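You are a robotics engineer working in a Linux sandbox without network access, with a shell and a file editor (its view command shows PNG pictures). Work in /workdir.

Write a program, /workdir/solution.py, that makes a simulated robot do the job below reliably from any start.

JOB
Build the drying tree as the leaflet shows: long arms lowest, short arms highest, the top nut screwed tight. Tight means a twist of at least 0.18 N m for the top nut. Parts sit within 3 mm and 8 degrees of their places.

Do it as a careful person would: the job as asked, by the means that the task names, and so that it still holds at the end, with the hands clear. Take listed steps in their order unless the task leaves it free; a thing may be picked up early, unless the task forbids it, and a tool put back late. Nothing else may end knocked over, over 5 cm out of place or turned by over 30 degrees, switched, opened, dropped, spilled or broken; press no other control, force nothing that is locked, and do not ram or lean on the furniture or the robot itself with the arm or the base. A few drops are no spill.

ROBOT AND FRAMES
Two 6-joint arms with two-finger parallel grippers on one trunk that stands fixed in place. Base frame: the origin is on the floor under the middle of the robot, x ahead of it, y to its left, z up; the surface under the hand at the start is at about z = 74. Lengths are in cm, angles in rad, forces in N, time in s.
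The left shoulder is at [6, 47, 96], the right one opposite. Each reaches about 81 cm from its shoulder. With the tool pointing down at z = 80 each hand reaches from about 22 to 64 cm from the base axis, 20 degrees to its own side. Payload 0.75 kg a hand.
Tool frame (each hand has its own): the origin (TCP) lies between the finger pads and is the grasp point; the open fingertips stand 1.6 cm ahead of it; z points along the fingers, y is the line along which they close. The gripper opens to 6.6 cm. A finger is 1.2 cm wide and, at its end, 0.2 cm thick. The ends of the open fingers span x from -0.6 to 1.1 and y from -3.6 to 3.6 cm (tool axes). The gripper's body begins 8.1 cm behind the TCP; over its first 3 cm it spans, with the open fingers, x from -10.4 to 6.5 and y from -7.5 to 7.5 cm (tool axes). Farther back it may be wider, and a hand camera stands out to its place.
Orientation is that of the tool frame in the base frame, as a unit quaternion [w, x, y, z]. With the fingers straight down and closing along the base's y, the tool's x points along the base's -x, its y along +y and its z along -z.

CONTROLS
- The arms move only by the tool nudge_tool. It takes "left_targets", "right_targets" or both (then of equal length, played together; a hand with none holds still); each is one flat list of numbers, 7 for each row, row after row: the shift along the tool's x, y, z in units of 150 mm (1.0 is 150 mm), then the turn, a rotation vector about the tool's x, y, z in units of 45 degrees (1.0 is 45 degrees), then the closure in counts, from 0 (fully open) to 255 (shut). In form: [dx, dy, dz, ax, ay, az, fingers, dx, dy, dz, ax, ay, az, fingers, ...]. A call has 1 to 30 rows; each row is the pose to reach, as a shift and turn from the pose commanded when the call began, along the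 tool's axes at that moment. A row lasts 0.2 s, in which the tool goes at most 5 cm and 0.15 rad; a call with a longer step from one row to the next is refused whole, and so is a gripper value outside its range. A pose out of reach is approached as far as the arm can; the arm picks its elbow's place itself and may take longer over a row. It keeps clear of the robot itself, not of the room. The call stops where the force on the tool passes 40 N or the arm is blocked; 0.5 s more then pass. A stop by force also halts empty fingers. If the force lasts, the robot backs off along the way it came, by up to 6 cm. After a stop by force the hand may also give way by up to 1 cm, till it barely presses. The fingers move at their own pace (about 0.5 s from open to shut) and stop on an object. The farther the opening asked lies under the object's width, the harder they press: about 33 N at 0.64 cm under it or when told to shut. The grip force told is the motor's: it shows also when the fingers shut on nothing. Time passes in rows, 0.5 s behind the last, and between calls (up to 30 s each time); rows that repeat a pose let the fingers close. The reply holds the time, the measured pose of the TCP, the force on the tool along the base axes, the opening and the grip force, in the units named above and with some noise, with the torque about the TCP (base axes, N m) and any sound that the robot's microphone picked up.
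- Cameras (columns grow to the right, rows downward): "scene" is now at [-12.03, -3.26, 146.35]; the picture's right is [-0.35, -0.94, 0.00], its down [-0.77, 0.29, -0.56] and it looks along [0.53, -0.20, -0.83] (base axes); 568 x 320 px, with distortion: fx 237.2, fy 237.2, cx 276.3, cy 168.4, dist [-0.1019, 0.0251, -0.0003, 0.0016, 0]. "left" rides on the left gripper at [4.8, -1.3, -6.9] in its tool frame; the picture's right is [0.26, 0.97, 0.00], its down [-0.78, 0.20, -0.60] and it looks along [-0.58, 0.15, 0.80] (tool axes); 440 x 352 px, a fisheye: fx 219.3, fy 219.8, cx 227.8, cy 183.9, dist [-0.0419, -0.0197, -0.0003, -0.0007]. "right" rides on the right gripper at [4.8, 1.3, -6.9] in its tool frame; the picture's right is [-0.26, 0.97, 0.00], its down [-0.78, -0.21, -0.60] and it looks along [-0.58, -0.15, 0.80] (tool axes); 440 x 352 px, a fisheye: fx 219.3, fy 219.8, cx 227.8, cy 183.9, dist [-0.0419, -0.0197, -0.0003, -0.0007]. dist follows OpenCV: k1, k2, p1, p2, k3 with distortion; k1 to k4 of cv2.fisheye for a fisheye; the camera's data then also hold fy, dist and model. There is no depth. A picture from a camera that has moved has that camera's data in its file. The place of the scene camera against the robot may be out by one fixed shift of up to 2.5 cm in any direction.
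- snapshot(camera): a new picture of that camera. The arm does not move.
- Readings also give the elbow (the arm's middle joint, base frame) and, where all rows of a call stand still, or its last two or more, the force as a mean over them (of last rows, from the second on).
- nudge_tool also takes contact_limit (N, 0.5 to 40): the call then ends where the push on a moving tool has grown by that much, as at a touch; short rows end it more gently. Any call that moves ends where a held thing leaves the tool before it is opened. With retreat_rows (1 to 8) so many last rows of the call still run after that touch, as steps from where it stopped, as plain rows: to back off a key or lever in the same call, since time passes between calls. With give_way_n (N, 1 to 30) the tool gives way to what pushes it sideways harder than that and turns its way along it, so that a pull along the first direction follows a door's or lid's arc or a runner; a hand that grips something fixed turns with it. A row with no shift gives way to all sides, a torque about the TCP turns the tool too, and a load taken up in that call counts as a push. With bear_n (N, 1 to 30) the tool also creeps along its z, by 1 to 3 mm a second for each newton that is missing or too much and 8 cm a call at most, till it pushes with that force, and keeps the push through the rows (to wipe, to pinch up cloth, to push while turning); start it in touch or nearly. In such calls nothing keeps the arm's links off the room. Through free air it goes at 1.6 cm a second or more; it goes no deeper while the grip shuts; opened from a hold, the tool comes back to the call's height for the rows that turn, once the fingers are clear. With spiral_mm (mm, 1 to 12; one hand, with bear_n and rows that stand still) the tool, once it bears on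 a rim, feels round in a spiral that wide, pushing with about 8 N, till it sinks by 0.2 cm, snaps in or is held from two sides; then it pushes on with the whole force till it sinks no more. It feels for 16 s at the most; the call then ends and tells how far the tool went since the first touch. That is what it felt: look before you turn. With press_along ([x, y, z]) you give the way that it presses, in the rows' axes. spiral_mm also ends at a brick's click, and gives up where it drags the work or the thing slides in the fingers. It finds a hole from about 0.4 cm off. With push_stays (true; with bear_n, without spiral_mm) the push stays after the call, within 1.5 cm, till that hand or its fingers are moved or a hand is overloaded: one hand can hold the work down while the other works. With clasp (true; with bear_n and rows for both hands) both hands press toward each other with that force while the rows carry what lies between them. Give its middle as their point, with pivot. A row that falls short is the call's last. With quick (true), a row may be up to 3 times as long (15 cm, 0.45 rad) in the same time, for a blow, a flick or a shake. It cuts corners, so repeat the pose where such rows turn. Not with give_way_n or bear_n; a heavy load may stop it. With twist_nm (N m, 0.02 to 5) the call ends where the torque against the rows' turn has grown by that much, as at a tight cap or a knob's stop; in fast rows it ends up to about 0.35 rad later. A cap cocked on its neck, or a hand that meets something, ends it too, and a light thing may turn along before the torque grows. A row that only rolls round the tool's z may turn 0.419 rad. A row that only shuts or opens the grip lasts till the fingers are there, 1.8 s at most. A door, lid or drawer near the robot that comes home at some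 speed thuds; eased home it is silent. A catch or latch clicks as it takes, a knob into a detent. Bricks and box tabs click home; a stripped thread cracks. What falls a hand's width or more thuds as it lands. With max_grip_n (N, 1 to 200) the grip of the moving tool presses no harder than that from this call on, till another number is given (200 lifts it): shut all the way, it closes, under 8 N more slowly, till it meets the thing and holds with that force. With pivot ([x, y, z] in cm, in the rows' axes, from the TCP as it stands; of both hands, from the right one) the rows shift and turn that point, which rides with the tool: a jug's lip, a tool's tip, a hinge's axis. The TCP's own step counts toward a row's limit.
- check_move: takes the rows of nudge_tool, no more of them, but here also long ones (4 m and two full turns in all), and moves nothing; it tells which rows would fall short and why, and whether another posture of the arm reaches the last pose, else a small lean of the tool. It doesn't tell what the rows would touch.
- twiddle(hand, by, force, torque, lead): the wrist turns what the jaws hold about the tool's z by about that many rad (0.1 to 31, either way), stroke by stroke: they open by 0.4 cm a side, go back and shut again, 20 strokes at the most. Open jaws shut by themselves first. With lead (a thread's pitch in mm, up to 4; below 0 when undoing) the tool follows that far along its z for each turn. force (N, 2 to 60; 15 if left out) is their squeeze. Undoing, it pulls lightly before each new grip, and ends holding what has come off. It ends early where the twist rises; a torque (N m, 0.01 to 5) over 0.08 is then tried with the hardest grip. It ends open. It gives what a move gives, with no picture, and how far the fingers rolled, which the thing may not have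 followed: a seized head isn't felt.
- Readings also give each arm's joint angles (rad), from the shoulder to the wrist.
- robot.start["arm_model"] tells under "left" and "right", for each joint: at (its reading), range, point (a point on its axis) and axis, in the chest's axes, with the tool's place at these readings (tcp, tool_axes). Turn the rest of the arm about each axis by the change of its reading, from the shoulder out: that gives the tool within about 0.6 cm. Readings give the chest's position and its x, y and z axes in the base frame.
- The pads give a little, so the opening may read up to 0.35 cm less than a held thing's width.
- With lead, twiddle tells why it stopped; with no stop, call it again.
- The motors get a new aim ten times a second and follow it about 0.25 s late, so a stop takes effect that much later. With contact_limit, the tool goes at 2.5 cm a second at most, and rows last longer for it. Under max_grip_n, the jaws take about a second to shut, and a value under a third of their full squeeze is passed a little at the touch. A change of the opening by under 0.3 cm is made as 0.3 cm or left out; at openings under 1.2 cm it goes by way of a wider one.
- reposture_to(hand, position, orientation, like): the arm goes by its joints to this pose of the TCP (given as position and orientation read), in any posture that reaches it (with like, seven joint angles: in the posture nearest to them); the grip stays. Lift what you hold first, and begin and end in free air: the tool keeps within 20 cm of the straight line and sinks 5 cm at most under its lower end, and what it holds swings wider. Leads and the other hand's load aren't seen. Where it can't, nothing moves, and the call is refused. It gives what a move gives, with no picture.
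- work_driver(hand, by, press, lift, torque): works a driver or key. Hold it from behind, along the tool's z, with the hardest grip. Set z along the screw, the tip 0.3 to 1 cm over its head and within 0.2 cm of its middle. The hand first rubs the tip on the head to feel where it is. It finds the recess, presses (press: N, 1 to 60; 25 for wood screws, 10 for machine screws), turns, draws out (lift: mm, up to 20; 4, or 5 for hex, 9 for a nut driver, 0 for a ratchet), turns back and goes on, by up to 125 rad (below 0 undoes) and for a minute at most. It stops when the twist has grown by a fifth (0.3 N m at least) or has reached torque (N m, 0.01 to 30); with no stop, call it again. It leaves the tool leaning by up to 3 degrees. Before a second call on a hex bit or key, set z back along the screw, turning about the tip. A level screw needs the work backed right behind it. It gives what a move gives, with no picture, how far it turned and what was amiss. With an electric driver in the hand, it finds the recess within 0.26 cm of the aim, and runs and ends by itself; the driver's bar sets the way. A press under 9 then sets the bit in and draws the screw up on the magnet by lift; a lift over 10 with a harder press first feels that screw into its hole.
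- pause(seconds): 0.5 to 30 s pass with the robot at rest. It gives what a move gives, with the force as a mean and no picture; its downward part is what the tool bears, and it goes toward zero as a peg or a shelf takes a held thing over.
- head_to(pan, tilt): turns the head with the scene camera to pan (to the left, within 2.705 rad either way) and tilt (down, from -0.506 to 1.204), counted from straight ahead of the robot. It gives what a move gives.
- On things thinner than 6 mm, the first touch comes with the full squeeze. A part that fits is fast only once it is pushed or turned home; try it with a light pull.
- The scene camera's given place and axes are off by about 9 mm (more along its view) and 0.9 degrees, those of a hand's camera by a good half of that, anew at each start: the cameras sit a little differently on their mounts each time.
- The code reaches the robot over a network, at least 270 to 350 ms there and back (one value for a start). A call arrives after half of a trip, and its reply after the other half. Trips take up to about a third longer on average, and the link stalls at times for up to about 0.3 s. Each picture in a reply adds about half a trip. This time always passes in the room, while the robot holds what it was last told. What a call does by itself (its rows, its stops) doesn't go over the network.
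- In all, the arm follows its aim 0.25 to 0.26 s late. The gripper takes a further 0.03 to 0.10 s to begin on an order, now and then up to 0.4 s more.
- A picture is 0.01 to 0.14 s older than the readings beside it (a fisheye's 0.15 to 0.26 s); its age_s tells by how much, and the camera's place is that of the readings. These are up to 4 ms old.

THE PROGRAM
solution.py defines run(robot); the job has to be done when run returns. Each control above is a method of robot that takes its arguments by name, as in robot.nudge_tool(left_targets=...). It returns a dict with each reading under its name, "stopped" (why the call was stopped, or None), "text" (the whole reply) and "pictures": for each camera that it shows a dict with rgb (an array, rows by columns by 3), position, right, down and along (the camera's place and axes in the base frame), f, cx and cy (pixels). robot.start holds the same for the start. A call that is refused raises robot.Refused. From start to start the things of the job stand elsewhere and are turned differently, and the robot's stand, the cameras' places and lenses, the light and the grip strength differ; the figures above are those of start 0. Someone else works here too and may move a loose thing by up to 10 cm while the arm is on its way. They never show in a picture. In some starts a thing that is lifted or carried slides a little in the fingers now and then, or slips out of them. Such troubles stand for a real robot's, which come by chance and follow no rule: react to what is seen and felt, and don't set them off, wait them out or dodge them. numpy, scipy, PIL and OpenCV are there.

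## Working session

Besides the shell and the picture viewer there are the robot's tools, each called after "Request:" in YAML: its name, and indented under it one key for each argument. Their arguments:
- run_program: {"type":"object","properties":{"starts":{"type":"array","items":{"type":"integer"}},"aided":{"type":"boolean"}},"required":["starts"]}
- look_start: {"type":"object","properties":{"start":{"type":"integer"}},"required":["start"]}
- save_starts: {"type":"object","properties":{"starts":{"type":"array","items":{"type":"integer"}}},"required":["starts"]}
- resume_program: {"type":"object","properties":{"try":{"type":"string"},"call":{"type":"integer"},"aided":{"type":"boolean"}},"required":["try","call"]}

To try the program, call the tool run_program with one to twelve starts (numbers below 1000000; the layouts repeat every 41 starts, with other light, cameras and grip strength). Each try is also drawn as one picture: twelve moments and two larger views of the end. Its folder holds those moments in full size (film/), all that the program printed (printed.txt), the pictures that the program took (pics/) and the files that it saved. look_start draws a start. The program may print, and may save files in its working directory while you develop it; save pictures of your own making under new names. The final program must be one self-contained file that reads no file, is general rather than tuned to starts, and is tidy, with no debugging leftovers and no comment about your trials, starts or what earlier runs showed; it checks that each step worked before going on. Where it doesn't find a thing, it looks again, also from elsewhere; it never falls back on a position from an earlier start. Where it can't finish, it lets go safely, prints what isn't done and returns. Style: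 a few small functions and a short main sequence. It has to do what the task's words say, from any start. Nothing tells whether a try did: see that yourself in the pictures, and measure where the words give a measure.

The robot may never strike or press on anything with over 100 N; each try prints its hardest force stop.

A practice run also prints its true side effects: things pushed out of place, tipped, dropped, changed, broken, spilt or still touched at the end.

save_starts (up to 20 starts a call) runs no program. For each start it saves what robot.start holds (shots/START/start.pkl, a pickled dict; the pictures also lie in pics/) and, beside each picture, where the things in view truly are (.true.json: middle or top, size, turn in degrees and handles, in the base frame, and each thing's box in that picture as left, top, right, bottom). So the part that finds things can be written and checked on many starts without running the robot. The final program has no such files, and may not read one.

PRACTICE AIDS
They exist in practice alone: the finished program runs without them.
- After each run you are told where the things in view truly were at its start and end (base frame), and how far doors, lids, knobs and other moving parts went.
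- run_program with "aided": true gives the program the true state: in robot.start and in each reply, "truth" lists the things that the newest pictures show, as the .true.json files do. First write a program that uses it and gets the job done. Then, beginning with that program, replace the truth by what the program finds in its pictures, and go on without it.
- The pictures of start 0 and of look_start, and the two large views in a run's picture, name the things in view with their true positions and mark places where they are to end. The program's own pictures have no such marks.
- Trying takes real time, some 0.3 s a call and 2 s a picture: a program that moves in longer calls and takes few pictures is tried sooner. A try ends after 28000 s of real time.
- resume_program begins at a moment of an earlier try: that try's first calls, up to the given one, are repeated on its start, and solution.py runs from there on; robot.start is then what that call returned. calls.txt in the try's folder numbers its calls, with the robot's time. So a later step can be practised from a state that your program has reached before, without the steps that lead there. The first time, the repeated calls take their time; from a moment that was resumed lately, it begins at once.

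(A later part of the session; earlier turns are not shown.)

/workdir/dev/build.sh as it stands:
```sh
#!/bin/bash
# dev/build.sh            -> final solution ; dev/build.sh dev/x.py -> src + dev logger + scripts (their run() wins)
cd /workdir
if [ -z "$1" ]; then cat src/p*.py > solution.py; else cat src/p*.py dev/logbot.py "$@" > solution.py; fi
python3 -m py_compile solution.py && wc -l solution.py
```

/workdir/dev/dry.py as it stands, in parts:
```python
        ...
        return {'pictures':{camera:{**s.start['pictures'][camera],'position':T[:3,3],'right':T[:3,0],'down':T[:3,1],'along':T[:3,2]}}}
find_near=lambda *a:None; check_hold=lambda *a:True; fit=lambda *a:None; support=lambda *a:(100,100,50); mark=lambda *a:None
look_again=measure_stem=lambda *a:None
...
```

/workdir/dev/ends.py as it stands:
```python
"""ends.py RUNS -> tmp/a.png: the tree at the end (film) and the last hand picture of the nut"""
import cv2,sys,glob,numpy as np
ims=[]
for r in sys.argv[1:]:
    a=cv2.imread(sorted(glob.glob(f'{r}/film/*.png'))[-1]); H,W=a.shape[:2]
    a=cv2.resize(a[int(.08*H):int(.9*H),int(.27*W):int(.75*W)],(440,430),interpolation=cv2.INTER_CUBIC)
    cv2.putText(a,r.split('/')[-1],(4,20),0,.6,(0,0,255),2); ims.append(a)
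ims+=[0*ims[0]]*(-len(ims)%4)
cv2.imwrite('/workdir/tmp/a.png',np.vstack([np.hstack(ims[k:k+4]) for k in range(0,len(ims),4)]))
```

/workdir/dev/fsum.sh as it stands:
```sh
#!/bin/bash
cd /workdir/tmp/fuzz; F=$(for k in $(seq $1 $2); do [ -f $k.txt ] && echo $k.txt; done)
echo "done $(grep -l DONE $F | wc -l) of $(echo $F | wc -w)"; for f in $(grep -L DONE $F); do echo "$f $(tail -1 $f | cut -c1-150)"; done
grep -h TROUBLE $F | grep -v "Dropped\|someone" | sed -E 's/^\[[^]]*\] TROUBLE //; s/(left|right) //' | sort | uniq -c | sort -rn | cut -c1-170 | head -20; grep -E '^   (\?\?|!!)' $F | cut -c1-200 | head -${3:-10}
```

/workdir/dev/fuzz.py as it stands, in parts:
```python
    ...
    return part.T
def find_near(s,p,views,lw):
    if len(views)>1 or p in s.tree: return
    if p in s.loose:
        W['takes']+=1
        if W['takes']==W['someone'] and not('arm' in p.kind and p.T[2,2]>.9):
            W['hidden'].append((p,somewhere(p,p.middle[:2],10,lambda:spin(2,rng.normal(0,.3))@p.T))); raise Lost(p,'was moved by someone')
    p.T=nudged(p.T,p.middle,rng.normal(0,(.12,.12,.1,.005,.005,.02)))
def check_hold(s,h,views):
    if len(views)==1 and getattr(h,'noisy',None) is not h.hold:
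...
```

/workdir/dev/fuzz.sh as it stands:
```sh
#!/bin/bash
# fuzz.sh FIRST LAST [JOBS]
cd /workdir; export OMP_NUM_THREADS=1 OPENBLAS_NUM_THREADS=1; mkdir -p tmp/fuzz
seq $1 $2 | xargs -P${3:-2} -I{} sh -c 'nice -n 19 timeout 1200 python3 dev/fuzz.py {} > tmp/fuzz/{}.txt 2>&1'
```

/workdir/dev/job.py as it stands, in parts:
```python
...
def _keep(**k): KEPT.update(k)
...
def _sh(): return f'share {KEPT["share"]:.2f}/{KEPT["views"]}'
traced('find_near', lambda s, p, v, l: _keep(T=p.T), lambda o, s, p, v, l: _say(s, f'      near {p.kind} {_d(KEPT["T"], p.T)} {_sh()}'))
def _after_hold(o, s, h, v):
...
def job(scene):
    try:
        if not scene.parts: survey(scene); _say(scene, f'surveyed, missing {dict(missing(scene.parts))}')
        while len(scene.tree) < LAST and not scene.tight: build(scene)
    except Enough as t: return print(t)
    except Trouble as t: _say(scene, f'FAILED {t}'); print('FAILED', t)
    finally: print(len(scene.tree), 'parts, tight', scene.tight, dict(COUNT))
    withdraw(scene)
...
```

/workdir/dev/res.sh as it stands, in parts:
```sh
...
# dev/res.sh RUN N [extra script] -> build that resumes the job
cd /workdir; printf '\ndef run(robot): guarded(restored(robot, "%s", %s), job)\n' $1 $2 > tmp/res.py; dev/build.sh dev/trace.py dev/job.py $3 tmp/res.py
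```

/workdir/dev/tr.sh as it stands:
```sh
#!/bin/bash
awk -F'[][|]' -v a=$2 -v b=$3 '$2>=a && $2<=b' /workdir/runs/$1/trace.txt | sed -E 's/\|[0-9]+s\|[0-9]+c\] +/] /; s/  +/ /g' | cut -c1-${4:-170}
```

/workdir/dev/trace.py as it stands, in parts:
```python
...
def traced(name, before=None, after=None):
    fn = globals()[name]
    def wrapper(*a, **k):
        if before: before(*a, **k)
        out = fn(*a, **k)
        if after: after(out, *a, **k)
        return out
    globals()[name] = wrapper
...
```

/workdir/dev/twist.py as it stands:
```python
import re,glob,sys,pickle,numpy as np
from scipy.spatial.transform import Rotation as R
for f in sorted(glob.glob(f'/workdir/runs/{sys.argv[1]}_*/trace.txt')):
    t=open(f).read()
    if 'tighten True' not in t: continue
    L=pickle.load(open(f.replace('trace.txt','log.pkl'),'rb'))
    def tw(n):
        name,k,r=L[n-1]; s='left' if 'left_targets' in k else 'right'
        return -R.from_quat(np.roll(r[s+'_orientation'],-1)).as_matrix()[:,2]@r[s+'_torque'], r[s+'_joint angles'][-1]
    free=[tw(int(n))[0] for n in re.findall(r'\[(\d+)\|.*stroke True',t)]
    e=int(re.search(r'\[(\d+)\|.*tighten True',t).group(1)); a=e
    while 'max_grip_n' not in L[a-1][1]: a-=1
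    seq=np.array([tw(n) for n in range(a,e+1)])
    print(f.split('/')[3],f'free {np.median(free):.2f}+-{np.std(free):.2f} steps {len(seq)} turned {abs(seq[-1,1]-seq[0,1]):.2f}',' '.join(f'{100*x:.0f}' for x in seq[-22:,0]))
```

```bash
cd /workdir && sed -i 's/^find_near=lambda \*a:None;/find_near=lambda *a:1;/' dev/dry.py && python3 - <<'E'
s=open('dev/fuzz.py').read()
s=s.replace("def find_near(s,p,views,lw):\n    if len(views)>1 or p in s.tree: return\n","def find_near(s,p,views,lw,least=0):\n    if len(views)>1 or p in s.tree: return 1\n")
s=s.replace("rng.normal(0,(.12,.12,.1,.005,.005,.02)))\n","rng.normal(0,(.12,.12,.1,.005,.005,.02))); return 1\n")
open('dev/fuzz.py','w').write(s)
s=open('dev/job.py').read()
s=s.replace("traced('find_near', lambda s, p, v, l: _keep(T=p.T), lambda o, s, p, v, l:","traced('find_near', lambda s, p, v, *l: _keep(T=p.T), lambda o, s, p, v, *l:")
open('dev/job.py','w').write(s)
E
export OMP_NUM_THREADS=1 OPENBLAS_NUM_THREADS=1; for k in 67 73; do (timeout 500 python3 dev/fuzz.py $k > tmp/fuzz/$k.txt 2>&1 &) ; done; sleep 200; tail -n2 tmp/fuzz/67.txt tmp/fuzz/73.txt
```

```text
==> tmp/fuzz/67.txt <==
[1203|2718s|137c] 22 screw
[1253|2849s|138c] DONE

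==> tmp/fuzz/73.txt <==
[1307|2956s|129c] 22 screw
[1357|3088s|130c] DONE
```

```bash
cd /workdir && dev/build.sh dev/trace.py dev/job.py && (nohup dev/fuzz.sh 90 165 2 >/dev/null 2>&1 &) ; free -m; df -h . | tail -1
```

```text
2365 solution.py
               total        used        free      shared  buff/cache   available
Mem:            3984         422        3101          13         748        3562
Swap:              0           0           0
/dev/vda        252G  9.5G   72G  12% /
```

Request:
run_program:
  starts: [578,586,587,588,591,596,600,602,606]

```text
start 578: the program ran to its end; ended at 3273 s after 1536 calls; force stops 0; side effects: none; picture: runs/052_start578/film.png
truly, at the start (base frame, cm): drying tree foot middle [50.0, 11.9, 76.9], turned 99.0 degrees; drip dish middle [52.3, 42.3, 74.8], turned -74.0 degrees; post middle [53.5, -10.3, 80.1], turned -79.0 degrees; hub middle [46.5, -12.4, 75.0], turned 166.0 degrees; long arm middle [28.7, 25.0, 74.6], turned -19.0 degrees; long arm middle [30.5, -10.4, 76.5], turned 0.0 degrees; long arm middle [31.5, 35.6, 76.5], turned 0.0 degrees; long arm middle [30.5, -14.0, 76.5], turned 0.0 degrees; post middle [62.7, -10.6, 80.1], turned -124.0 degrees; hub middle [27.8, 3.0, 75.0], turned 94.0 degrees; medium arm middle [30.0, 39.2, 76.5], turned 0.0 degrees; medium arm middle [45.5, -33.4, 74.6], turned -91.0 degrees; medium arm middle [30.0, 42.8, 76.5], turned 0.0 degrees; medium arm middle [42.9, -18.6, 74.6], turned -15.0 degrees; threaded top post middle [54.3, -24.1, 79.5], turned -86.0 degrees; hub middle [26.9, -35.7, 75.0], turned -67.0 degrees
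truly, at the end (base frame, cm): drying tree foot middle [31.1, 8.0, 76.9], turned 99.0 degrees; drip dish middle [31.1, 8.1, 76.0], turned -65.0 degrees; hub middle [31.1, 8.1, 104.5], turned 149.0 degrees; long arm middle [37.2, 17.0, 86.3], turned 56.0 degrees; long arm middle [25.0, -0.9, 86.3], turned -124.0 degrees; long arm middle [40.0, 2.0, 86.3], turned -34.0 degrees; long arm middle [22.1, 14.1, 86.3], turned 146.0 degrees; post middle [31.1, 8.0, 92.6], turned -123.0 degrees; hub middle [31.1, 8.0, 95.0], turned 11.0 degrees; medium arm middle [29.4, 17.2, 95.8], turned 101.0 degrees; medium arm middle [21.9, 6.3, 95.8], turned -169.0 degrees; medium arm middle [40.2, 9.8, 95.8], turned 11.0 degrees; medium arm middle [32.8, -1.1, 95.8], turned -79.0 degrees; threaded top post middle [31.1, 8.0, 101.5], turned 14.0 degrees; hub middle [31.1, 8.0, 85.5], turned 146.0 degrees; short arm middle [35.2, 14.7, 105.4], turned 59.0 degrees
21 parts, tight True {'pecks': 42, 'troubles': 1}
[1536] end; real 5121 s, cpu 246 s, 307 MB

start 586: the program ran to its end; ended at 3375 s after 1570 calls; force stops 0; side effects: none; picture: runs/052_start586/film.png
truly, at the start (base frame, cm): drying tree foot middle [41.4, 7.3, 76.9], turned -94.0 degrees; drip dish middle [55.4, 30.1, 74.8], turned 180.0 degrees; post middle [67.8, -11.4, 80.1], turned -88.0 degrees; hub middle [55.6, 2.6, 75.0], turned -31.0 degrees; long arm middle [34.6, 16.2, 74.6], turned -155.0 degrees; long arm middle [35.9, -17.1, 76.5], turned 1.0 degrees; long arm middle [36.5, 30.6, 76.5], turned 0.0 degrees; long arm middle [36.0, -20.7, 76.5], turned 1.0 degrees; post middle [51.7, -24.0, 80.1], turned -103.0 degrees; hub middle [59.7, -28.4, 75.0], turned -99.0 degrees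; medium arm middle [31.0, 22.8, 74.6], turned 0.0 degrees; medium arm middle [55.0, -11.5, 74.6], turned 113.0 degrees; medium arm middle [35.0, 37.8, 76.5], turned 0.0 degrees; medium arm middle [28.9, -39.2, 74.6], turned -41.0 degrees; threaded top post middle [70.9, -16.6, 79.5], turned -86.0 degrees; hub middle [33.8, -8.1, 75.0], turned 135.0 degrees
truly, at the end (base frame, cm): drying tree foot middle [30.8, 8.5, 76.9], turned -87.0 degrees; drip dish middle [30.7, 8.6, 76.0], turned -4.0 degrees; post middle [30.8, 8.5, 92.6], turned -128.0 degrees; hub middle [30.7, 8.5, 95.0], turned 6.0 degrees; long arm middle [22.5, 15.5, 86.3], turned 140.0 degrees; long arm middle [23.8, 0.3, 86.3], turned -130.0 degrees; long arm middle [37.7, 16.8, 86.3], turned 50.0 degrees; long arm middle [39.0, 1.5, 86.3], turned -40.0 degrees; post middle [30.8, 8.5, 83.1], turned 4.0 degrees; hub middle [30.8, 8.5, 104.5], turned -129.0 degrees; medium arm middle [31.8, -0.7, 95.8], turned -84.0 degrees; medium arm middle [40.0, 9.6, 95.8], turned 6.0 degrees; medium arm middle [29.7, 17.8, 95.8], turned 96.0 degrees; medium arm middle [21.5, 7.5, 95.8], turned -174.0 degrees; threaded top post middle [30.8, 8.5, 101.5], turned -81.0 degrees; hub middle [30.8, 8.5, 85.5], turned 140.0 degrees
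21 parts, tight True {'pecks': 29, 'troubles': 1}
[1570] end; real 5252 s, cpu 255 s, 307 MB

start 587: the program ran to its end; ended at 3167 s after 1547 calls; force stops 0; side effects: none; picture: runs/052_start587/film.png
truly, at the start (base frame, cm): drying tree foot middle [47.4, -5.5, 76.9], turned 97.0 degrees; drip dish middle [57.0, 16.9, 74.8], turned -61.0 degrees; post middle [47.7, -21.4, 80.1], turned -81.0 degrees; hub middle [46.2, -28.5, 75.0], turned 3.0 degrees; long arm middle [35.0, 20.2, 76.5], turned -11.0 degrees; long arm middle [33.5, -16.8, 76.5], turned -1.0 degrees; long arm middle [35.6, 23.7, 76.5], turned -11.0 degrees; long arm middle [33.4, -20.4, 76.5], turned -1.0 degrees; post middle [65.1, -19.7, 80.1], turned -120.0 degrees; hub middle [72.8, -30.2, 75.0], turned -27.0 degrees; medium arm middle [31.6, -0.9, 74.6], turned -77.0 degrees; medium arm middle [31.8, -24.0, 76.5], turned -1.0 degrees; medium arm middle [35.5, 31.1, 76.5], turned -11.0 degrees; medium arm middle [31.8, -27.6, 76.5], turned -1.0 degrees; threaded top post middle [59.8, -34.7, 79.5], turned -111.0 degrees; hub middle [35.2, -45.6, 75.0], turned 151.0 degrees
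truly, at the end (base frame, cm): drying tree foot middle [31.0, 8.0, 76.9], turned 102.0 degrees; drip dish middle [31.0, 8.0, 76.0], turned 43.0 degrees; post middle [31.1, 8.0, 83.1], turned 11.0 degrees; hub middle [31.1, 8.0, 85.5], turned -124.0 degrees; long arm middle [25.0, -1.0, 86.3], turned -124.0 degrees; long arm middle [37.1, 16.9, 86.3], turned 56.0 degrees; long arm middle [22.1, 14.0, 86.3], turned 146.0 degrees; long arm middle [40.0, 1.9, 86.3], turned -34.0 degrees; post middle [31.0, 8.0, 92.6], turned -32.0 degrees; hub middle [31.0, 8.0, 104.5], turned 58.0 degrees; medium arm middle [29.1, 17.1, 95.8], turned 102.0 degrees; medium arm middle [32.9, -1.2, 95.8], turned -78.0 degrees; medium arm middle [40.2, 9.8, 95.8], turned 12.0 degrees; medium arm middle [21.9, 6.1, 95.8], turned -168.0 degrees; threaded top post middle [31.0, 8.0, 101.5], turned 15.0 degrees; hub middle [31.0, 8.0, 95.0], turned 102.0 degrees
21 parts, tight True {'troubles': 1, 'pecks': 51}
[1547] end; real 4896 s, cpu 240 s, 306 MB

start 588: the program ran to its end; ended at 3086 s after 1461 calls; force stops 0; side effects: none; picture: runs/052_start588/film.png
truly, at the start (base frame, cm): drying tree foot middle [42.1, 5.7, 76.9], turned -84.0 degrees; drip dish middle [52.8, 27.9, 74.8], turned 17.0 degrees; post middle [45.8, -14.0, 80.1], turned -108.0 degrees; hub middle [58.9, 8.3, 75.0], turned -133.0 degrees; long arm middle [30.4, 31.4, 76.5], turned 5.0 degrees; long arm middle [32.4, -11.1, 76.5], turned 1.0 degrees; long arm middle [30.1, 35.0, 76.5], turned 5.0 degrees; long arm middle [26.1, 2.0, 74.6], turned 100.0 degrees; post middle [54.1, -9.9, 80.1], turned -71.0 degrees; hub middle [48.7, -24.9, 75.0], turned 133.0 degrees; medium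 arm middle [28.3, 38.5, 76.5], turned 5.0 degrees; medium arm middle [31.1, -18.4, 76.5], turned 1.0 degrees; medium arm middle [35.1, 63.9, 74.6], turned -36.0 degrees; medium arm middle [31.2, -22.0, 76.5], turned 1.0 degrees; threaded top post middle [62.1, -17.7, 79.5], turned -92.0 degrees; hub middle [59.4, -2.1, 75.0], turned 73.0 degrees
truly, at the end (base frame, cm): drying tree foot middle [31.2, 7.6, 76.9], turned -83.0 degrees; drip dish middle [31.2, 7.7, 76.0], turned -97.0 degrees; post middle [31.2, 7.6, 83.1], turned 5.0 degrees; hub middle [31.2, 7.6, 85.5], turned 51.0 degrees; long arm middle [38.0, 16.0, 86.3], turned 51.0 degrees; long arm middle [24.4, -0.7, 86.3], turned -129.0 degrees; long arm middle [39.6, 0.8, 86.2], turned -39.0 degrees; long arm middle [22.8, 14.4, 86.3], turned 141.0 degrees; post middle [31.2, 7.6, 92.6], turned -37.0 degrees; hub middle [31.2, 7.6, 95.0], turned 96.0 degrees; medium arm middle [30.2, 16.9, 95.8], turned 96.0 degrees; medium arm middle [22.0, 6.6, 95.8], turned -174.0 degrees; medium arm middle [40.5, 8.6, 95.8], turned 6.0 degrees; medium arm middle [32.2, -1.6, 95.8], turned -84.0 degrees; threaded top post middle [31.2, 7.6, 101.4], turned -80.0 degrees; hub middle [31.2, 7.6, 104.5], turned 53.0 degrees
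21 parts, tight True {'pecks': 55}
[1461] end; real 5172 s, cpu 254 s, 303 MB

start 591: the program ran to its end; ended at 3490 s after 1652 calls; force stops 0; side effects: none; picture: runs/052_start591/film.png
truly, at the start (base frame, cm): drying tree foot middle [50.3, 6.7, 76.9], turned -90.0 degrees; drip dish middle [55.8, 30.4, 74.8], turned -84.0 degrees; post middle [52.9, -14.3, 80.1], turned -112.0 degrees; hub middle [63.8, -39.1, 75.0], turned -174.0 degrees; long arm middle [33.7, 29.8, 76.5], turned 0.0 degrees; long arm middle [38.8, -17.6, 76.5], turned -3.0 degrees; long arm middle [33.6, 33.4, 76.5], turned 0.0 degrees; long arm middle [29.0, -10.9, 74.6], turned 15.0 degrees; post middle [59.4, -16.5, 80.1], turned -81.0 degrees; hub middle [70.2, -27.2, 75.0], turned -147.0 degrees; medium arm middle [32.1, 36.9, 76.5], turned 0.0 degrees; medium arm middle [32.7, -0.8, 74.6], turned 69.0 degrees; medium arm middle [32.1, 40.5, 76.5], turned 0.0 degrees; medium arm middle [46.5, -18.4, 74.6], turned -92.0 degrees; threaded top post middle [66.2, -14.3, 79.5], turned -117.0 degrees; hub middle [48.1, -34.8, 75.0], turned -67.0 degrees
truly, at the end (base frame, cm): drying tree foot middle [30.5, 7.8, 76.9], turned -85.0 degrees; drip dish middle [30.5, 7.7, 76.0], turned 11.0 degrees; post middle [30.5, 7.8, 83.1], turned -84.0 degrees; hub middle [30.5, 7.8, 95.0], turned -83.0 degrees; long arm middle [23.8, -0.7, 86.3], turned -128.0 degrees; long arm middle [22.0, 14.5, 86.3], turned 142.0 degrees; long arm middle [37.2, 16.2, 86.3], turned 52.0 degrees; long arm middle [38.9, 1.1, 86.3], turned -38.0 degrees; post middle [30.5, 7.8, 92.6], turned -37.0 degrees; hub middle [30.5, 7.8, 104.5], turned -127.0 degrees; medium arm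 middle [29.5, 17.0, 95.8], turned 97.0 degrees; medium arm middle [21.2, 6.7, 95.8], turned -173.0 degrees; medium arm middle [31.6, -1.5, 95.8], turned -83.0 degrees; medium arm middle [39.7, 8.8, 95.8], turned 7.0 degrees; threaded top post middle [30.5, 7.8, 101.5], turned -80.0 degrees; hub middle [30.5, 7.8, 85.5], turned 52.0 degrees
21 parts, tight True {'pecks': 29, 'troubles': 1}
[1652] end; real 5258 s, cpu 376 s, 414 MB

start 596: the program ran to its end; ended at 3182 s after 1488 calls; force stops 0; side effects: none; picture: runs/052_start596/film.png
truly, at the start (base frame, cm): drying tree foot middle [36.6, 4.6, 76.9], turned 70.0 degrees; drip dish middle [66.0, 26.9, 74.8], turned 86.0 degrees; post middle [48.5, -9.2, 80.1], turned -71.0 degrees; hub middle [60.0, -5.3, 75.0], turned -141.0 degrees; long arm middle [37.3, 23.8, 76.5], turned 8.0 degrees; long arm middle [39.3, -16.5, 74.6], turned 2.0 degrees; long arm middle [36.8, 27.3, 76.5], turned 8.0 degrees; long arm middle [33.9, -28.6, 76.5], turned 1.0 degrees; post middle [61.3, -15.6, 80.1], turned -70.0 degrees; hub middle [56.3, -42.7, 75.0], turned -15.0 degrees; medium arm middle [34.8, 30.7, 76.5], turned 8.0 degrees; medium arm middle [32.5, -32.2, 76.5], turned 1.0 degrees; medium arm middle [34.3, 34.2, 76.5], turned 8.0 degrees; medium arm middle [32.5, -35.8, 76.5], turned 1.0 degrees; threaded top post middle [46.1, -35.0, 79.5], turned -71.0 degrees; hub middle [49.3, -25.5, 75.0], turned -9.0 degrees
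truly, at the end (base frame, cm): drying tree foot middle [30.7, 7.4, 76.9], turned 62.0 degrees; drip dish middle [30.7, 7.4, 76.0], turned -35.0 degrees; post middle [30.7, 7.4, 83.1], turned -118.0 degrees; hub middle [30.7, 7.4, 104.5], turned -161.0 degrees; long arm middle [41.0, 10.6, 86.3], turned 18.0 degrees; long arm middle [27.3, 17.6, 86.3], turned 108.0 degrees; long arm middle [34.0, -2.9, 86.3], turned -72.0 degrees; long arm middle [20.4, 4.0, 86.3], turned -162.0 degrees; post middle [30.7, 7.4, 92.6], turned -71.0 degrees; hub middle [30.7, 7.4, 85.5], turned 18.0 degrees; medium arm middle [22.3, 11.4, 95.8], turned 154.0 degrees; medium arm middle [39.0, 3.3, 95.8], turned -26.0 degrees; medium arm middle [34.7, 15.7, 95.8], turned 64.0 degrees; medium arm middle [26.6, -1.0, 95.8], turned -116.0 degrees; threaded top post middle [30.7, 7.4, 101.5], turned -114.0 degrees; hub middle [30.7, 7.4, 95.0], turned 154.0 degrees
21 parts, tight True {'pecks': 27, 'troubles': 1}
[1488] end; real 5013 s, cpu 253 s, 306 MB

start 600: the program ran to its end; ended at 3182 s after 1470 calls; force stops 0; side effects: none; picture: runs/052_start600/film.png
truly, at the start (base frame, cm): drying tree foot middle [47.3, 11.8, 76.9], turned -102.0 degrees; drip dish middle [58.5, 31.0, 74.8], turned 179.0 degrees; post middle [55.1, -6.5, 80.1], turned -63.0 degrees; hub middle [65.4, -23.7, 75.0], turned 1.0 degrees; long arm middle [38.6, 29.6, 76.5], turned 14.0 degrees; long arm middle [37.5, -17.5, 76.5], turned -10.0 degrees; long arm middle [37.8, 33.1, 76.5], turned 14.0 degrees; long arm middle [36.9, -21.0, 76.5], turned -10.0 degrees; post middle [63.4, -7.9, 80.1], turned -56.0 degrees; hub middle [30.7, -45.5, 75.0], turned 80.0 degrees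; medium arm middle [32.8, 15.7, 74.6], turned -91.0 degrees; medium arm middle [34.8, -24.3, 76.5], turned -10.0 degrees; medium arm middle [34.6, 39.7, 76.5], turned 14.0 degrees; medium arm middle [34.1, -27.8, 76.5], turned -10.0 degrees; threaded top post middle [51.5, -15.1, 79.5], turned -122.0 degrees; hub middle [28.5, 2.4, 75.0], turned -104.0 degrees
truly, at the end (base frame, cm): drying tree foot middle [30.3, 8.1, 76.9], turned -85.0 degrees; drip dish middle [30.2, 8.2, 76.0], turned -28.0 degrees; post middle [30.3, 8.1, 83.1], turned -84.0 degrees; hub middle [30.3, 8.1, 95.0], turned 98.0 degrees; long arm middle [23.4, -0.2, 86.3], turned -129.0 degrees; long arm middle [37.1, 16.5, 86.3], turned 51.0 degrees; long arm middle [21.9, 15.0, 86.3], turned 141.0 degrees; long arm middle [38.6, 1.3, 86.3], turned -39.0 degrees; post middle [30.3, 8.1, 92.6], turned -37.0 degrees; hub middle [30.3, 8.2, 85.5], turned -39.0 degrees; medium arm middle [39.5, 9.4, 95.8], turned 8.0 degrees; medium arm middle [21.0, 6.9, 95.8], turned -172.0 degrees; medium arm middle [29.0, 17.4, 95.8], turned 98.0 degrees; medium arm middle [31.5, -1.1, 95.8], turned -82.0 degrees; threaded top post middle [30.3, 8.1, 101.5], turned -170.0 degrees; hub middle [30.3, 8.1, 104.5], turned -127.0 degrees
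21 parts, tight True {'troubles': 2, 'pecks': 30}
[1470] end; real 5076 s, cpu 239 s, 306 MB

start 602: the program ran to its end; ended at 3029 s after 1435 calls; force stops 0; side effects: none; picture: runs/052_start602/film.png
truly, at the start (base frame, cm): drying tree foot middle [39.6, 4.3, 76.9], turned 178.0 degrees; drip dish middle [57.6, 37.6, 74.8], turned -10.0 degrees; post middle [51.8, -3.8, 80.1], turned -76.0 degrees; hub middle [62.2, -41.1, 75.0], turned -148.0 degrees; long arm middle [59.7, 16.7, 74.6], turned -83.0 degrees; long arm middle [33.9, -10.0, 74.6], turned -12.0 degrees; long arm middle [35.9, 28.6, 76.5], turned -5.0 degrees; long arm middle [33.2, -22.4, 76.5], turned 1.0 degrees; post middle [62.0, -14.0, 80.1], turned -125.0 degrees; hub middle [49.2, -22.5, 75.0], turned -63.0 degrees; medium arm middle [45.3, 16.2, 74.6], turned 165.0 degrees; medium arm middle [31.7, -26.0, 76.5], turned 1.0 degrees; medium arm middle [35.0, 35.9, 76.5], turned -5.0 degrees; medium arm middle [31.8, -29.6, 76.5], turned 1.0 degrees; threaded top post middle [54.5, -14.4, 79.5], turned -70.0 degrees; hub middle [42.4, -38.3, 75.0], turned 152.0 degrees
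truly, at the end (base frame, cm): drying tree foot middle [31.7, 7.9, 76.9], turned -171.0 degrees; drip dish middle [31.7, 8.0, 76.0], turned 180.0 degrees; post middle [31.7, 7.9, 83.1], turned -83.0 degrees; hub middle [31.7, 7.9, 104.5], turned -37.0 degrees; long arm middle [40.2, 1.2, 86.3], turned -38.0 degrees; long arm middle [25.0, -0.5, 86.3], turned -128.0 degrees; long arm middle [23.2, 14.6, 86.3], turned 142.0 degrees; long arm middle [38.4, 16.4, 86.3], turned 52.0 degrees; post middle [31.7, 7.9, 92.6], turned -37.0 degrees; hub middle [31.7, 7.9, 95.0], turned 6.0 degrees; medium arm middle [30.7, 17.2, 95.8], turned 96.0 degrees; medium arm middle [22.5, 6.9, 95.8], turned -174.0 degrees; medium arm middle [41.0, 8.9, 95.8], turned 6.0 degrees; medium arm middle [32.8, -1.3, 95.8], turned -84.0 degrees; threaded top post middle [31.7, 7.9, 101.5], turned 10.0 degrees; hub middle [31.7, 7.9, 85.5], turned 52.0 degrees
21 parts, tight True {'pecks': 26}
[1435] end; real 4758 s, cpu 218 s, 304 MB

start 606: the program ran to its end; ended at 3147 s after 1451 calls; force stops 0; side effects: none; picture: runs/052_start606/film.png
truly, at the start (base frame, cm): drying tree foot middle [47.9, 2.9, 76.9], turned 91.0 degrees; drip dish middle [50.4, 32.6, 74.8], turned -74.0 degrees; post middle [53.9, -10.1, 80.1], turned -119.0 degrees; hub middle [56.3, -33.5, 75.0], turned 0.0 degrees; long arm middle [29.5, 27.0, 76.5], turned -1.0 degrees; long arm middle [37.1, -41.2, 74.6], turned -21.0 degrees; long arm middle [29.6, 30.6, 76.5], turned -1.0 degrees; long arm middle [29.7, 10.8, 74.6], turned 120.0 degrees; post middle [63.3, -10.3, 80.1], turned -58.0 degrees; hub middle [26.6, 5.9, 75.0], turned -130.0 degrees; medium arm middle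 [28.1, 34.2, 76.5], turned -1.0 degrees; medium arm middle [28.4, -18.7, 76.5], turned 6.0 degrees; medium arm middle [47.0, 44.4, 74.6], turned 0.0 degrees; medium arm middle [28.8, -22.3, 76.5], turned 6.0 degrees; threaded top post middle [47.8, -13.8, 79.5], turned -59.0 degrees; hub middle [48.4, -24.7, 75.0], turned -49.0 degrees
truly, at the end (base frame, cm): drying tree foot middle [31.4, 7.7, 76.9], turned 97.0 degrees; drip dish middle [31.4, 7.7, 76.0], turned 144.0 degrees; post middle [31.4, 7.7, 83.1], turned -82.0 degrees; hub middle [31.4, 7.8, 85.5], turned 143.0 degrees; long arm middle [40.1, 1.3, 86.3], turned -37.0 degrees; long arm middle [24.9, -0.9, 86.3], turned -127.0 degrees; long arm middle [22.7, 14.2, 86.3], turned 143.0 degrees; long arm middle [37.8, 16.4, 86.3], turned 53.0 degrees; post middle [31.4, 7.7, 92.6], turned -125.0 degrees; hub middle [31.3, 7.7, 104.5], turned 147.0 degrees; medium arm middle [40.6, 9.2, 95.8], turned 9.0 degrees; medium arm middle [32.8, -1.4, 95.8], turned -81.0 degrees; medium arm middle [29.9, 16.9, 95.8], turned 99.0 degrees; medium arm middle [22.2, 6.3, 95.8], turned -171.0 degrees; threaded top post middle [31.4, 7.7, 101.5], turned -78.0 degrees; hub middle [31.4, 7.8, 95.0], turned -81.0 degrees
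21 parts, tight True {'pecks': 27}
[1451] end; real 4871 s, cpu 238 s, 304 MB
```

```bash
cd /workdir; cp -r src tmp/src_052; grep TROUBLE runs/052_*/trace.txt | cut -c1-220; python3 dev/twist.py 052; python3 dev/ends.py runs/052_*; dev/fsum.sh 90 165; pgrep -f fuzz.py | wc -l
```

```text
runs/052_start578/trace.txt:[708|1498s|158c] TROUBLE Lost: the hub was missed by the jaws  <build add_part fetch lift take_from_table take>
runs/052_start586/trace.txt:[324|726s|103c] TROUBLE Dropped: the hub has slipped from the right hand  <build add_part put_on line_up travel follow play>
runs/052_start587/trace.txt:[226|479s|81c] TROUBLE Lost: the nut is not where it was seen  <build add_part clear_away lift take_from_table take examine find_near>
runs/052_start591/trace.txt:[462|1038s|232c] TROUBLE Lost: the nut is not where it was seen  <build add_part clear_away lift take_from_table take find_near>
runs/052_start596/trace.txt:[950|1992s|200c] TROUBLE Lost: the hub is not where it was seen  <build add_part fetch lift take_from_table take examine find_near>
runs/052_start600/trace.txt:[148|361s|76c] TROUBLE Lost: the foot is not where it was seen  <build place_foot drag take_from_table take examine find_near>
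runs/052_start600/trace.txt:[376|856s|121c] TROUBLE Dropped: the hub has slipped from the right hand  <build add_part fetch lift glide shift play>
052_start578 free 0.10+-0.02 steps 25 turned 0.34 10 13 19 14 19 24 21 32 29 32 28 31 32 37 33 31 38 38 40 40 43 44
052_start586 free 0.07+-0.03 steps 25 turned 0.35 17 17 21 23 23 22 28 32 26 32 30 32 36 34 37 31 42 37 42 39 44 46
052_start587 free 0.11+-0.02 steps 22 turned 0.31 1 6 11 12 10 11 15 19 22 23 29 29 35 31 36 36 38 37 39 41 42 47
052_start588 free 0.10+-0.03 steps 26 turned 0.35 14 12 21 24 19 26 26 25 27 29 30 35 31 36 32 36 35 40 38 38 43 41
052_start591 free 0.12+-0.02 steps 25 turned 0.34 15 16 18 19 25 24 25 24 28 29 31 34 33 32 35 37 40 40 40 39 45 45
052_start596 free 0.10+-0.03 steps 25 turned 0.34 11 14 18 19 23 24 26 30 27 30 27 31 37 35 33 32 41 39 37 41 44 41
052_start600 free 0.11+-0.02 steps 29 turned 0.40 21 26 24 28 28 28 30 31 33 29 34 38 36 34 40 38 40 41 44 36 44 50
052_start602 free 0.11+-0.02 steps 20 turned 0.26 -5 6 8 9 13 11 18 17 22 22 30 34 33 33 32 30 41 40 42 45
052_start606 free 0.09+-0.02 steps 27 turned 0.37 13 22 22 23 26 28 26 28 30 33 33 32 38 36 38 39 42 41 43 43 44 48
done 67 of 71
110.txt [2442|5110s|915c]   take nut@45,-16,76 right tilt 34 w3.3 - at [ 0.  -0.   2.5]
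149.txt [611|1489s|129c] FAILED at 7: NoWay no hand can get at the long arm
159.txt [737|1674s|61c]   take top post@56,-43,75(up 0.0) right tilt 47 w2.6 - at [-0.3 -0.1  6. ]
160.txt [690|1576s|54c] TROUBLE Dropped: the medium arm has slipped from the left hand  <build add_part put_on line_up travel follow follow play>
      9 NoWay: no hand can get at the long arm  <build add_part fetch lift lift lift lift>
      7 Trouble: the nut cannot be taken so that it can be fitted  <build add_part fetch>
105.txt:   !! clearance 3.52 -0.23 -0.2 take
105.txt:   !! clearance 1.45 -0.13 -0.13 take
121.txt:   ?? joints [ 0.69  1.21  0.5   0.02  1.43 -2.39] [ 0.69  1.24  0.5   0.02  1.41 -2.38] 0.014545631106847479 ['wrapper', 'take', 'settle', 'shift', 'play']
121.txt:   ?? joints [ 0.69  1.23  0.5   0.03  1.42 -2.39] [ 0.69  1.24  0.5   0.01  1.42 -2.37] 0.009070388053110223 ['wrapper', 'take', 'settle', 'shift', 'play']
121.txt:   ?? joints [ 0.69  1.23  0.49  0.01  1.42 -2.38] [ 0.69  1.24  0.5   0.01  1.42 -2.37] 0.005999999999999783 ['wrapper', 'wrapper', 'take', 'jaws', 'play']
143.txt:   !! clearance 0.81 -0.2 -0.2 line_up
152.txt:   !! clearance 2.46 -0.21 -0.21 take
152.txt:   !! clearance 1.42 -0.14 -0.14 take
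7
```

View /workdir/tmp/a.png

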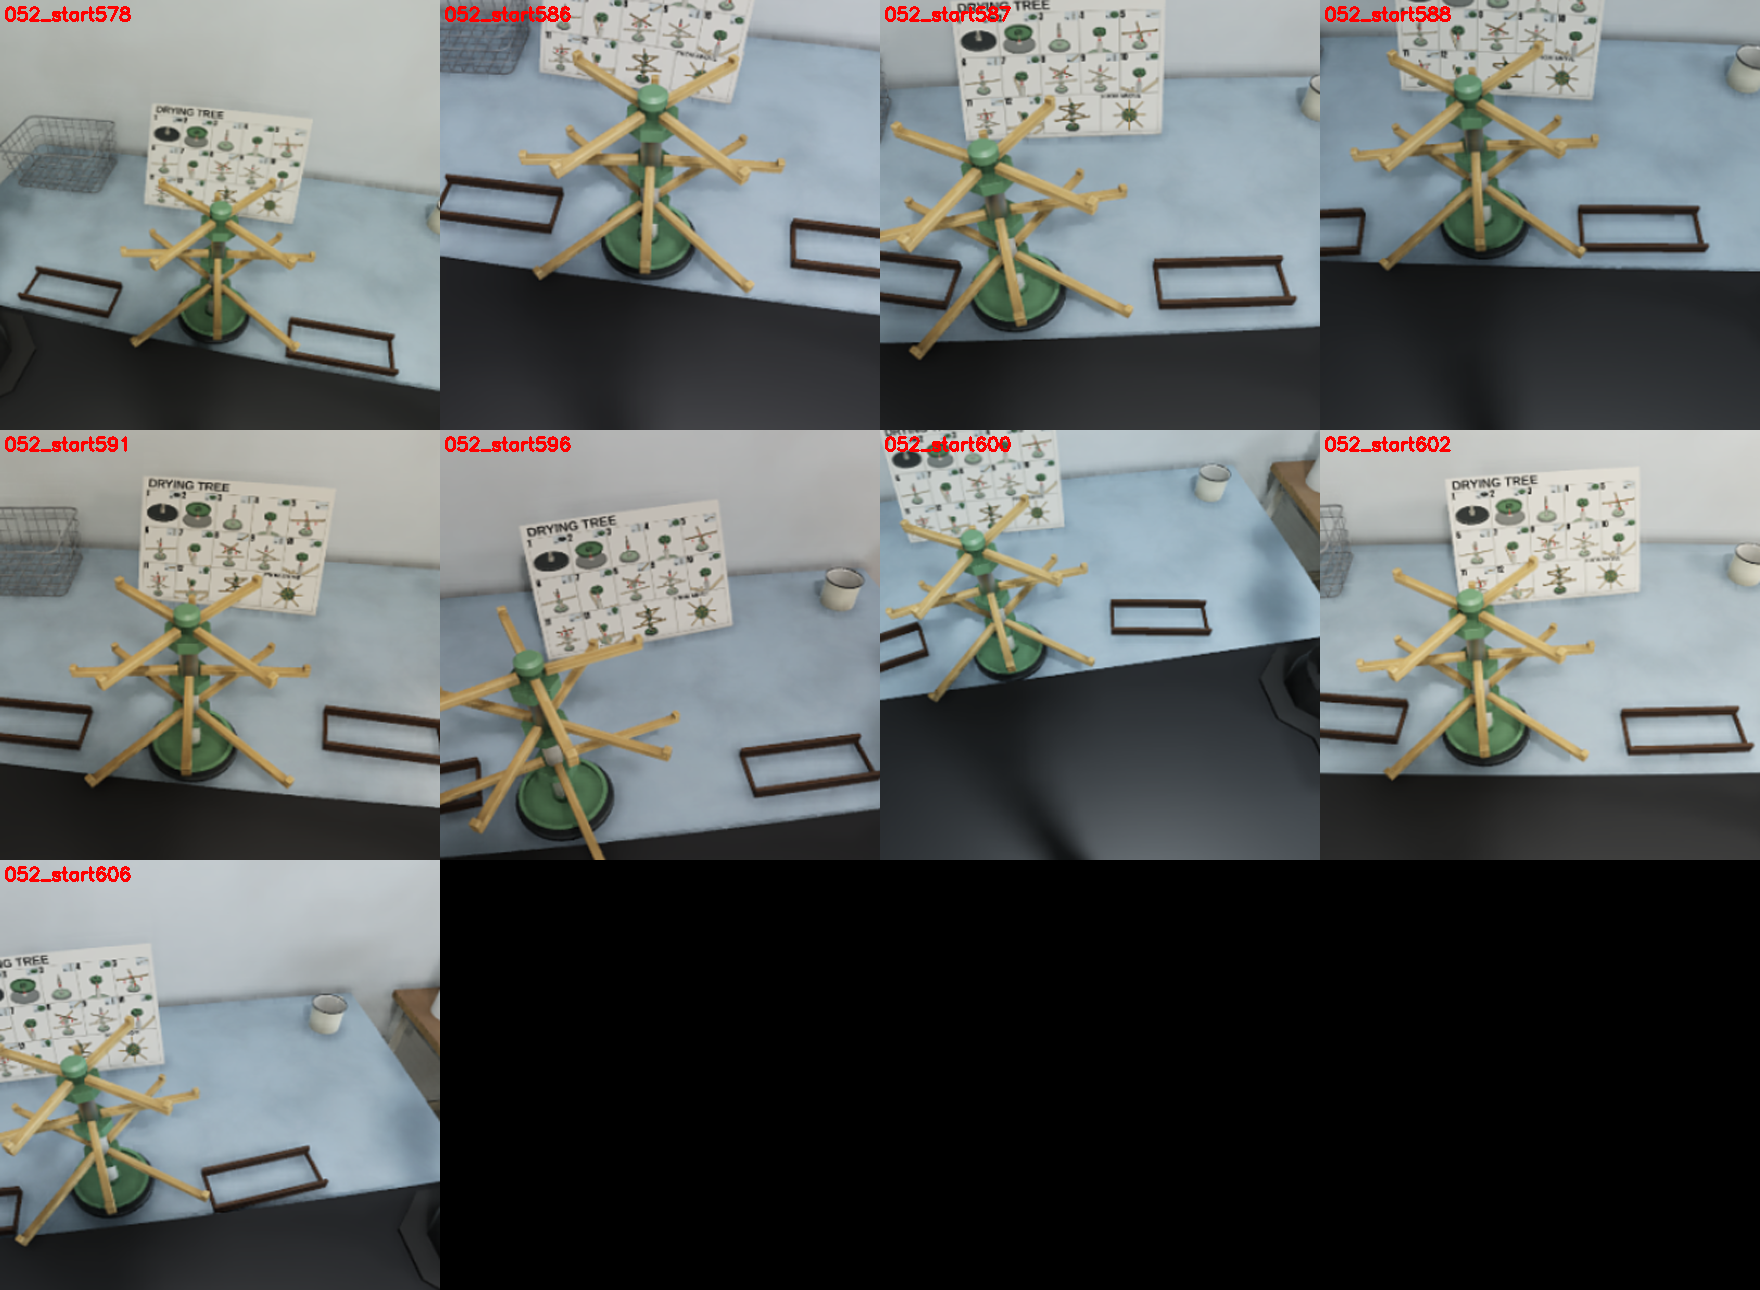

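```bash
cd /workdir && dev/tr.sh 052_start578 680 760 150; echo; dev/tr.sh 052_start591 440 520 150; echo; dev/tr.sh 052_start596 935 1010 150; echo; dev/tr.sh 052_start587 215 290 150
```

```text
[680] hold share 0.67/3 pad [ 0. -0.01 0.16] turn [-0. 0. -0.1] w 1.08
[681] lined up right tilt 35 room 0.35
[681] base moved [ 0.62 -0.23 0.08] [-1.1 -1. 0.3] tilt [-0.3 -0.5] share 0.66/3
[684] thread True pecks 1 -6,-1,-21 >-20,-23,-98
[687] slid [-0.21 -0.13 -0.06] [ 0.3 0.3 -0.4] F [0.7 2.87 1.74]
[691] height left 0.02 share 0.86 views 1
[691] 10 hub
[691] take hub@47,-12,75 right tilt 22 w5.9 fit at [-0. 0. 1.2]
[697] near hub [0.11 0.2 0.04] [ 0.4 -1. -0.4] share 0.91/1
[701] near hub [ 0.06 -0.01 0.03] [-0.1 -0.3 0.1] share 0.84/3
[704] near hub [-0.01 -0.01 0. ] [ 0. -0. -0.] share 0.85/4
[708] TROUBLE Lost: the hub was missed by the jaws <build add_part fetch lift take_from_table take>
[738] tree moved [-0.35 0. -0.24] [ 0.4 -0. 0.5] share 0.77/5
[738] looked again, missing {}
[738] 10 hub
[738] take hub@38,-52,75 right tilt 23 w5.9 fit at [-0. 0. 1.2]
[740] near hub [-0.09 0.08 -0.1 ] [-0.5 -0.7 -0.2] share 0.66/1
[745] near hub [ 0.02 0.02 -0.01] [-0. -0.1 -0.1] share 0.62/3
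[748] near hub [-0.01 -0.01 0.01] [-0.1 0. 0. ] share 0.62/4
[751] taken pad off [-0.06 0.06 -0.04] turn [-0. 0.9 -0. ] w 5.81
[757] hold share 0.85/1 pad [ 0.03 -0.05 -0.04] turn [ 0. -0.5 0. ] w 5.81

[441] slid [ 0.01 -0.09 0.07] [ 0.1 -0. -0.1] F [ 4.04 9.4 -0.89]
[445] height left 0.00 share 0.84 views 1
[445] 5 long arm
[448] take nut@38,-2,76 left tilt 11 w3.3 - at [ 0. -0. 2.6]
[453] near nut [ 0.15 -0.15 0.02] [ 0. -0.3 0.4] share 0.69/1
[458] near nut [-0.01 -0.01 -0.03] [ 0. -0.2 0.1] share 0.68/3
[462] TROUBLE Lost: the nut is not where it was seen <build add_part clear_away lift take_from_table take find_near>
[493] tree moved [-0.05 0.1 -0.18] [-0.6 0.1 -0.5] share 0.84/5
[493] looked again, missing {}
[493] 5 long arm
[493] take nut@47,-2,76 left tilt 23 w3.3 - at [0. 0. 2.5]
[497] near nut [ 0.01 -0.1 0.09] [-0. 0. -0.] share 0.63/1
[501] near nut [0.02 0.03 0.1 ] [ 0.1 -0.3 0.3] share 0.77/3
[504] near nut [0.01 0.01 0. ] [-0. -0.1 0.3] share 0.77/4
[507] taken pad off [ 0.06 -0.14 -0.05] turn [ 0. -1.7 0. ] w 3.24
[509] hold share 0.63/1 pad [-0.04 0.1 0.02] turn [0. 0.1 0. ] w 3.24
[513] hold share 0.64/1 pad [0. 0. 0.] turn [0. 0.3 0. ] w 3.24
[518] put nut@52,21,76
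[518] take long arm@34,30,77 left tilt 0 w1.2 - at [14.8 0. 0.8]

[938] thread True pecks 3 -9,2,-28 >35,-83,-31 -3,15,-30 19,3,-77 >24,6,-108
[940] slid [ 0.16 -0.19 -0.21] [-0.5 -0.3 0. ] F [ 6.82 10.86 2.28]
[944] height left -0.05 share 0.66 views 1
[944] 16 hub
[944] take hub@60,-5,75 right tilt 34 w5.9 - at [-0.9 0. 1.2]
[950] TROUBLE Lost: the hub is not where it was seen <build add_part fetch lift take_from_table take examine find_near>
[980] tree moved [ 0.41 -0.25 -0.13] [-0.6 -0.6 0.4] share 0.56/3
[980] looked again, missing {}
[980] 16 hub
[980] take hub@51,-7,75 right tilt 34 w5.9 fit at [0. 0. 1.1]
[983] near hub [0.16 0.13 0.05] [-0. -0.4 0.1] share 0.86/1
[988] near hub [-0.14 -0.08 0.04] [-0.3 0.3 -0.1] share 0.84/3
[991] near hub [ 0.03 0.02 -0. ] [ 0.1 0. -0. ] share 0.84/4
[994] taken pad off [ 0.09 0.09 -0.03] turn [ 0. 2.8 -0. ] w 5.8
[1001] hold share 0.76/1 pad [-0.11 -0.07 -0.03] turn [-0. -0.3 0. ] w 5.8
[1006] hold share 0.77/3 pad [-0.02 -0. 0. ] turn [-0.1 0. 0. ] w 5.8
[1007] lined up right tilt 36 room 0.52
[1007] base moved [0.24 0.19 0.11] [ 0.6 0.4 -0.5] tilt [-0.3 -0.3] share 0.65/3

[219] near foot [-0. -0.03 -0.01] [-0. -0.1 0.1] share 0.76/3
[219] dragged to [31.18 7.78 0.21] goal [31.12 7.87 0.18]
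[219] 2 dish
[222] take nut@71,-40,76 right tilt 34 w3.3 - at [ 0. -0. 2.6]
[226] TROUBLE Lost: the nut is not where it was seen <build add_part clear_away lift take_from_table take examine find_near>
[243] looked again, missing {}
[243] 1 foot
[243] site [31.12 7.87 0.18] from [31.18 7.78 0.21]
[243] take foot@31,8,77 left tilt 0 w2.6 fit at [ 0. -0. 2.2]
[247] near foot [-0.02 -0.03 0.03] [-0.2 0.2 1. ] share 0.75/1
[251] near foot [-0. 0.01 -0.03] [ 0. -0.1 0.3] share 0.71/3
[255] near foot [ 0. -0.01 0. ] [-0. 0. 0.1] share 0.72/4
[258] taken pad off [ 0.03 0.01 -0.07] turn [-0. 0.1 0. ] w 2.56
[263] near foot [-0.05 0.03 0.09] [-0.3 0. 5.2] share 0.75/1
[269] near foot [-0.02 0.01 -0.01] [-0. 0. -0.1] share 0.74/3
[269] dragged to [31.03 7.93 0.22] goal [31.12 7.87 0.18]
[269] 2 dish
[272] take nut@64,-39,76 right tilt 23 w3.3 - at [0. 0. 2.6]
[275] near nut [0.01 0.27 0.04] [ 0.2 0.1 -0. ] share 0.84/1
[279] near nut [ 0.04 -0.02 0.22] [ 0.4 -0.3 -0.1] share 0.73/3
[282] near nut [ 0.02 -0.01 0.01] [ 0.3 -0. 0.2] share 0.73/4
[285] taken pad off [0.01 0.03 0.04] turn [ 0. -0.8 0. ] w 3.26
[287] hold share 0.62/1 pad [-0. -0.07 0.04] turn [-0. 0.9 -0. ] w 3.26
```

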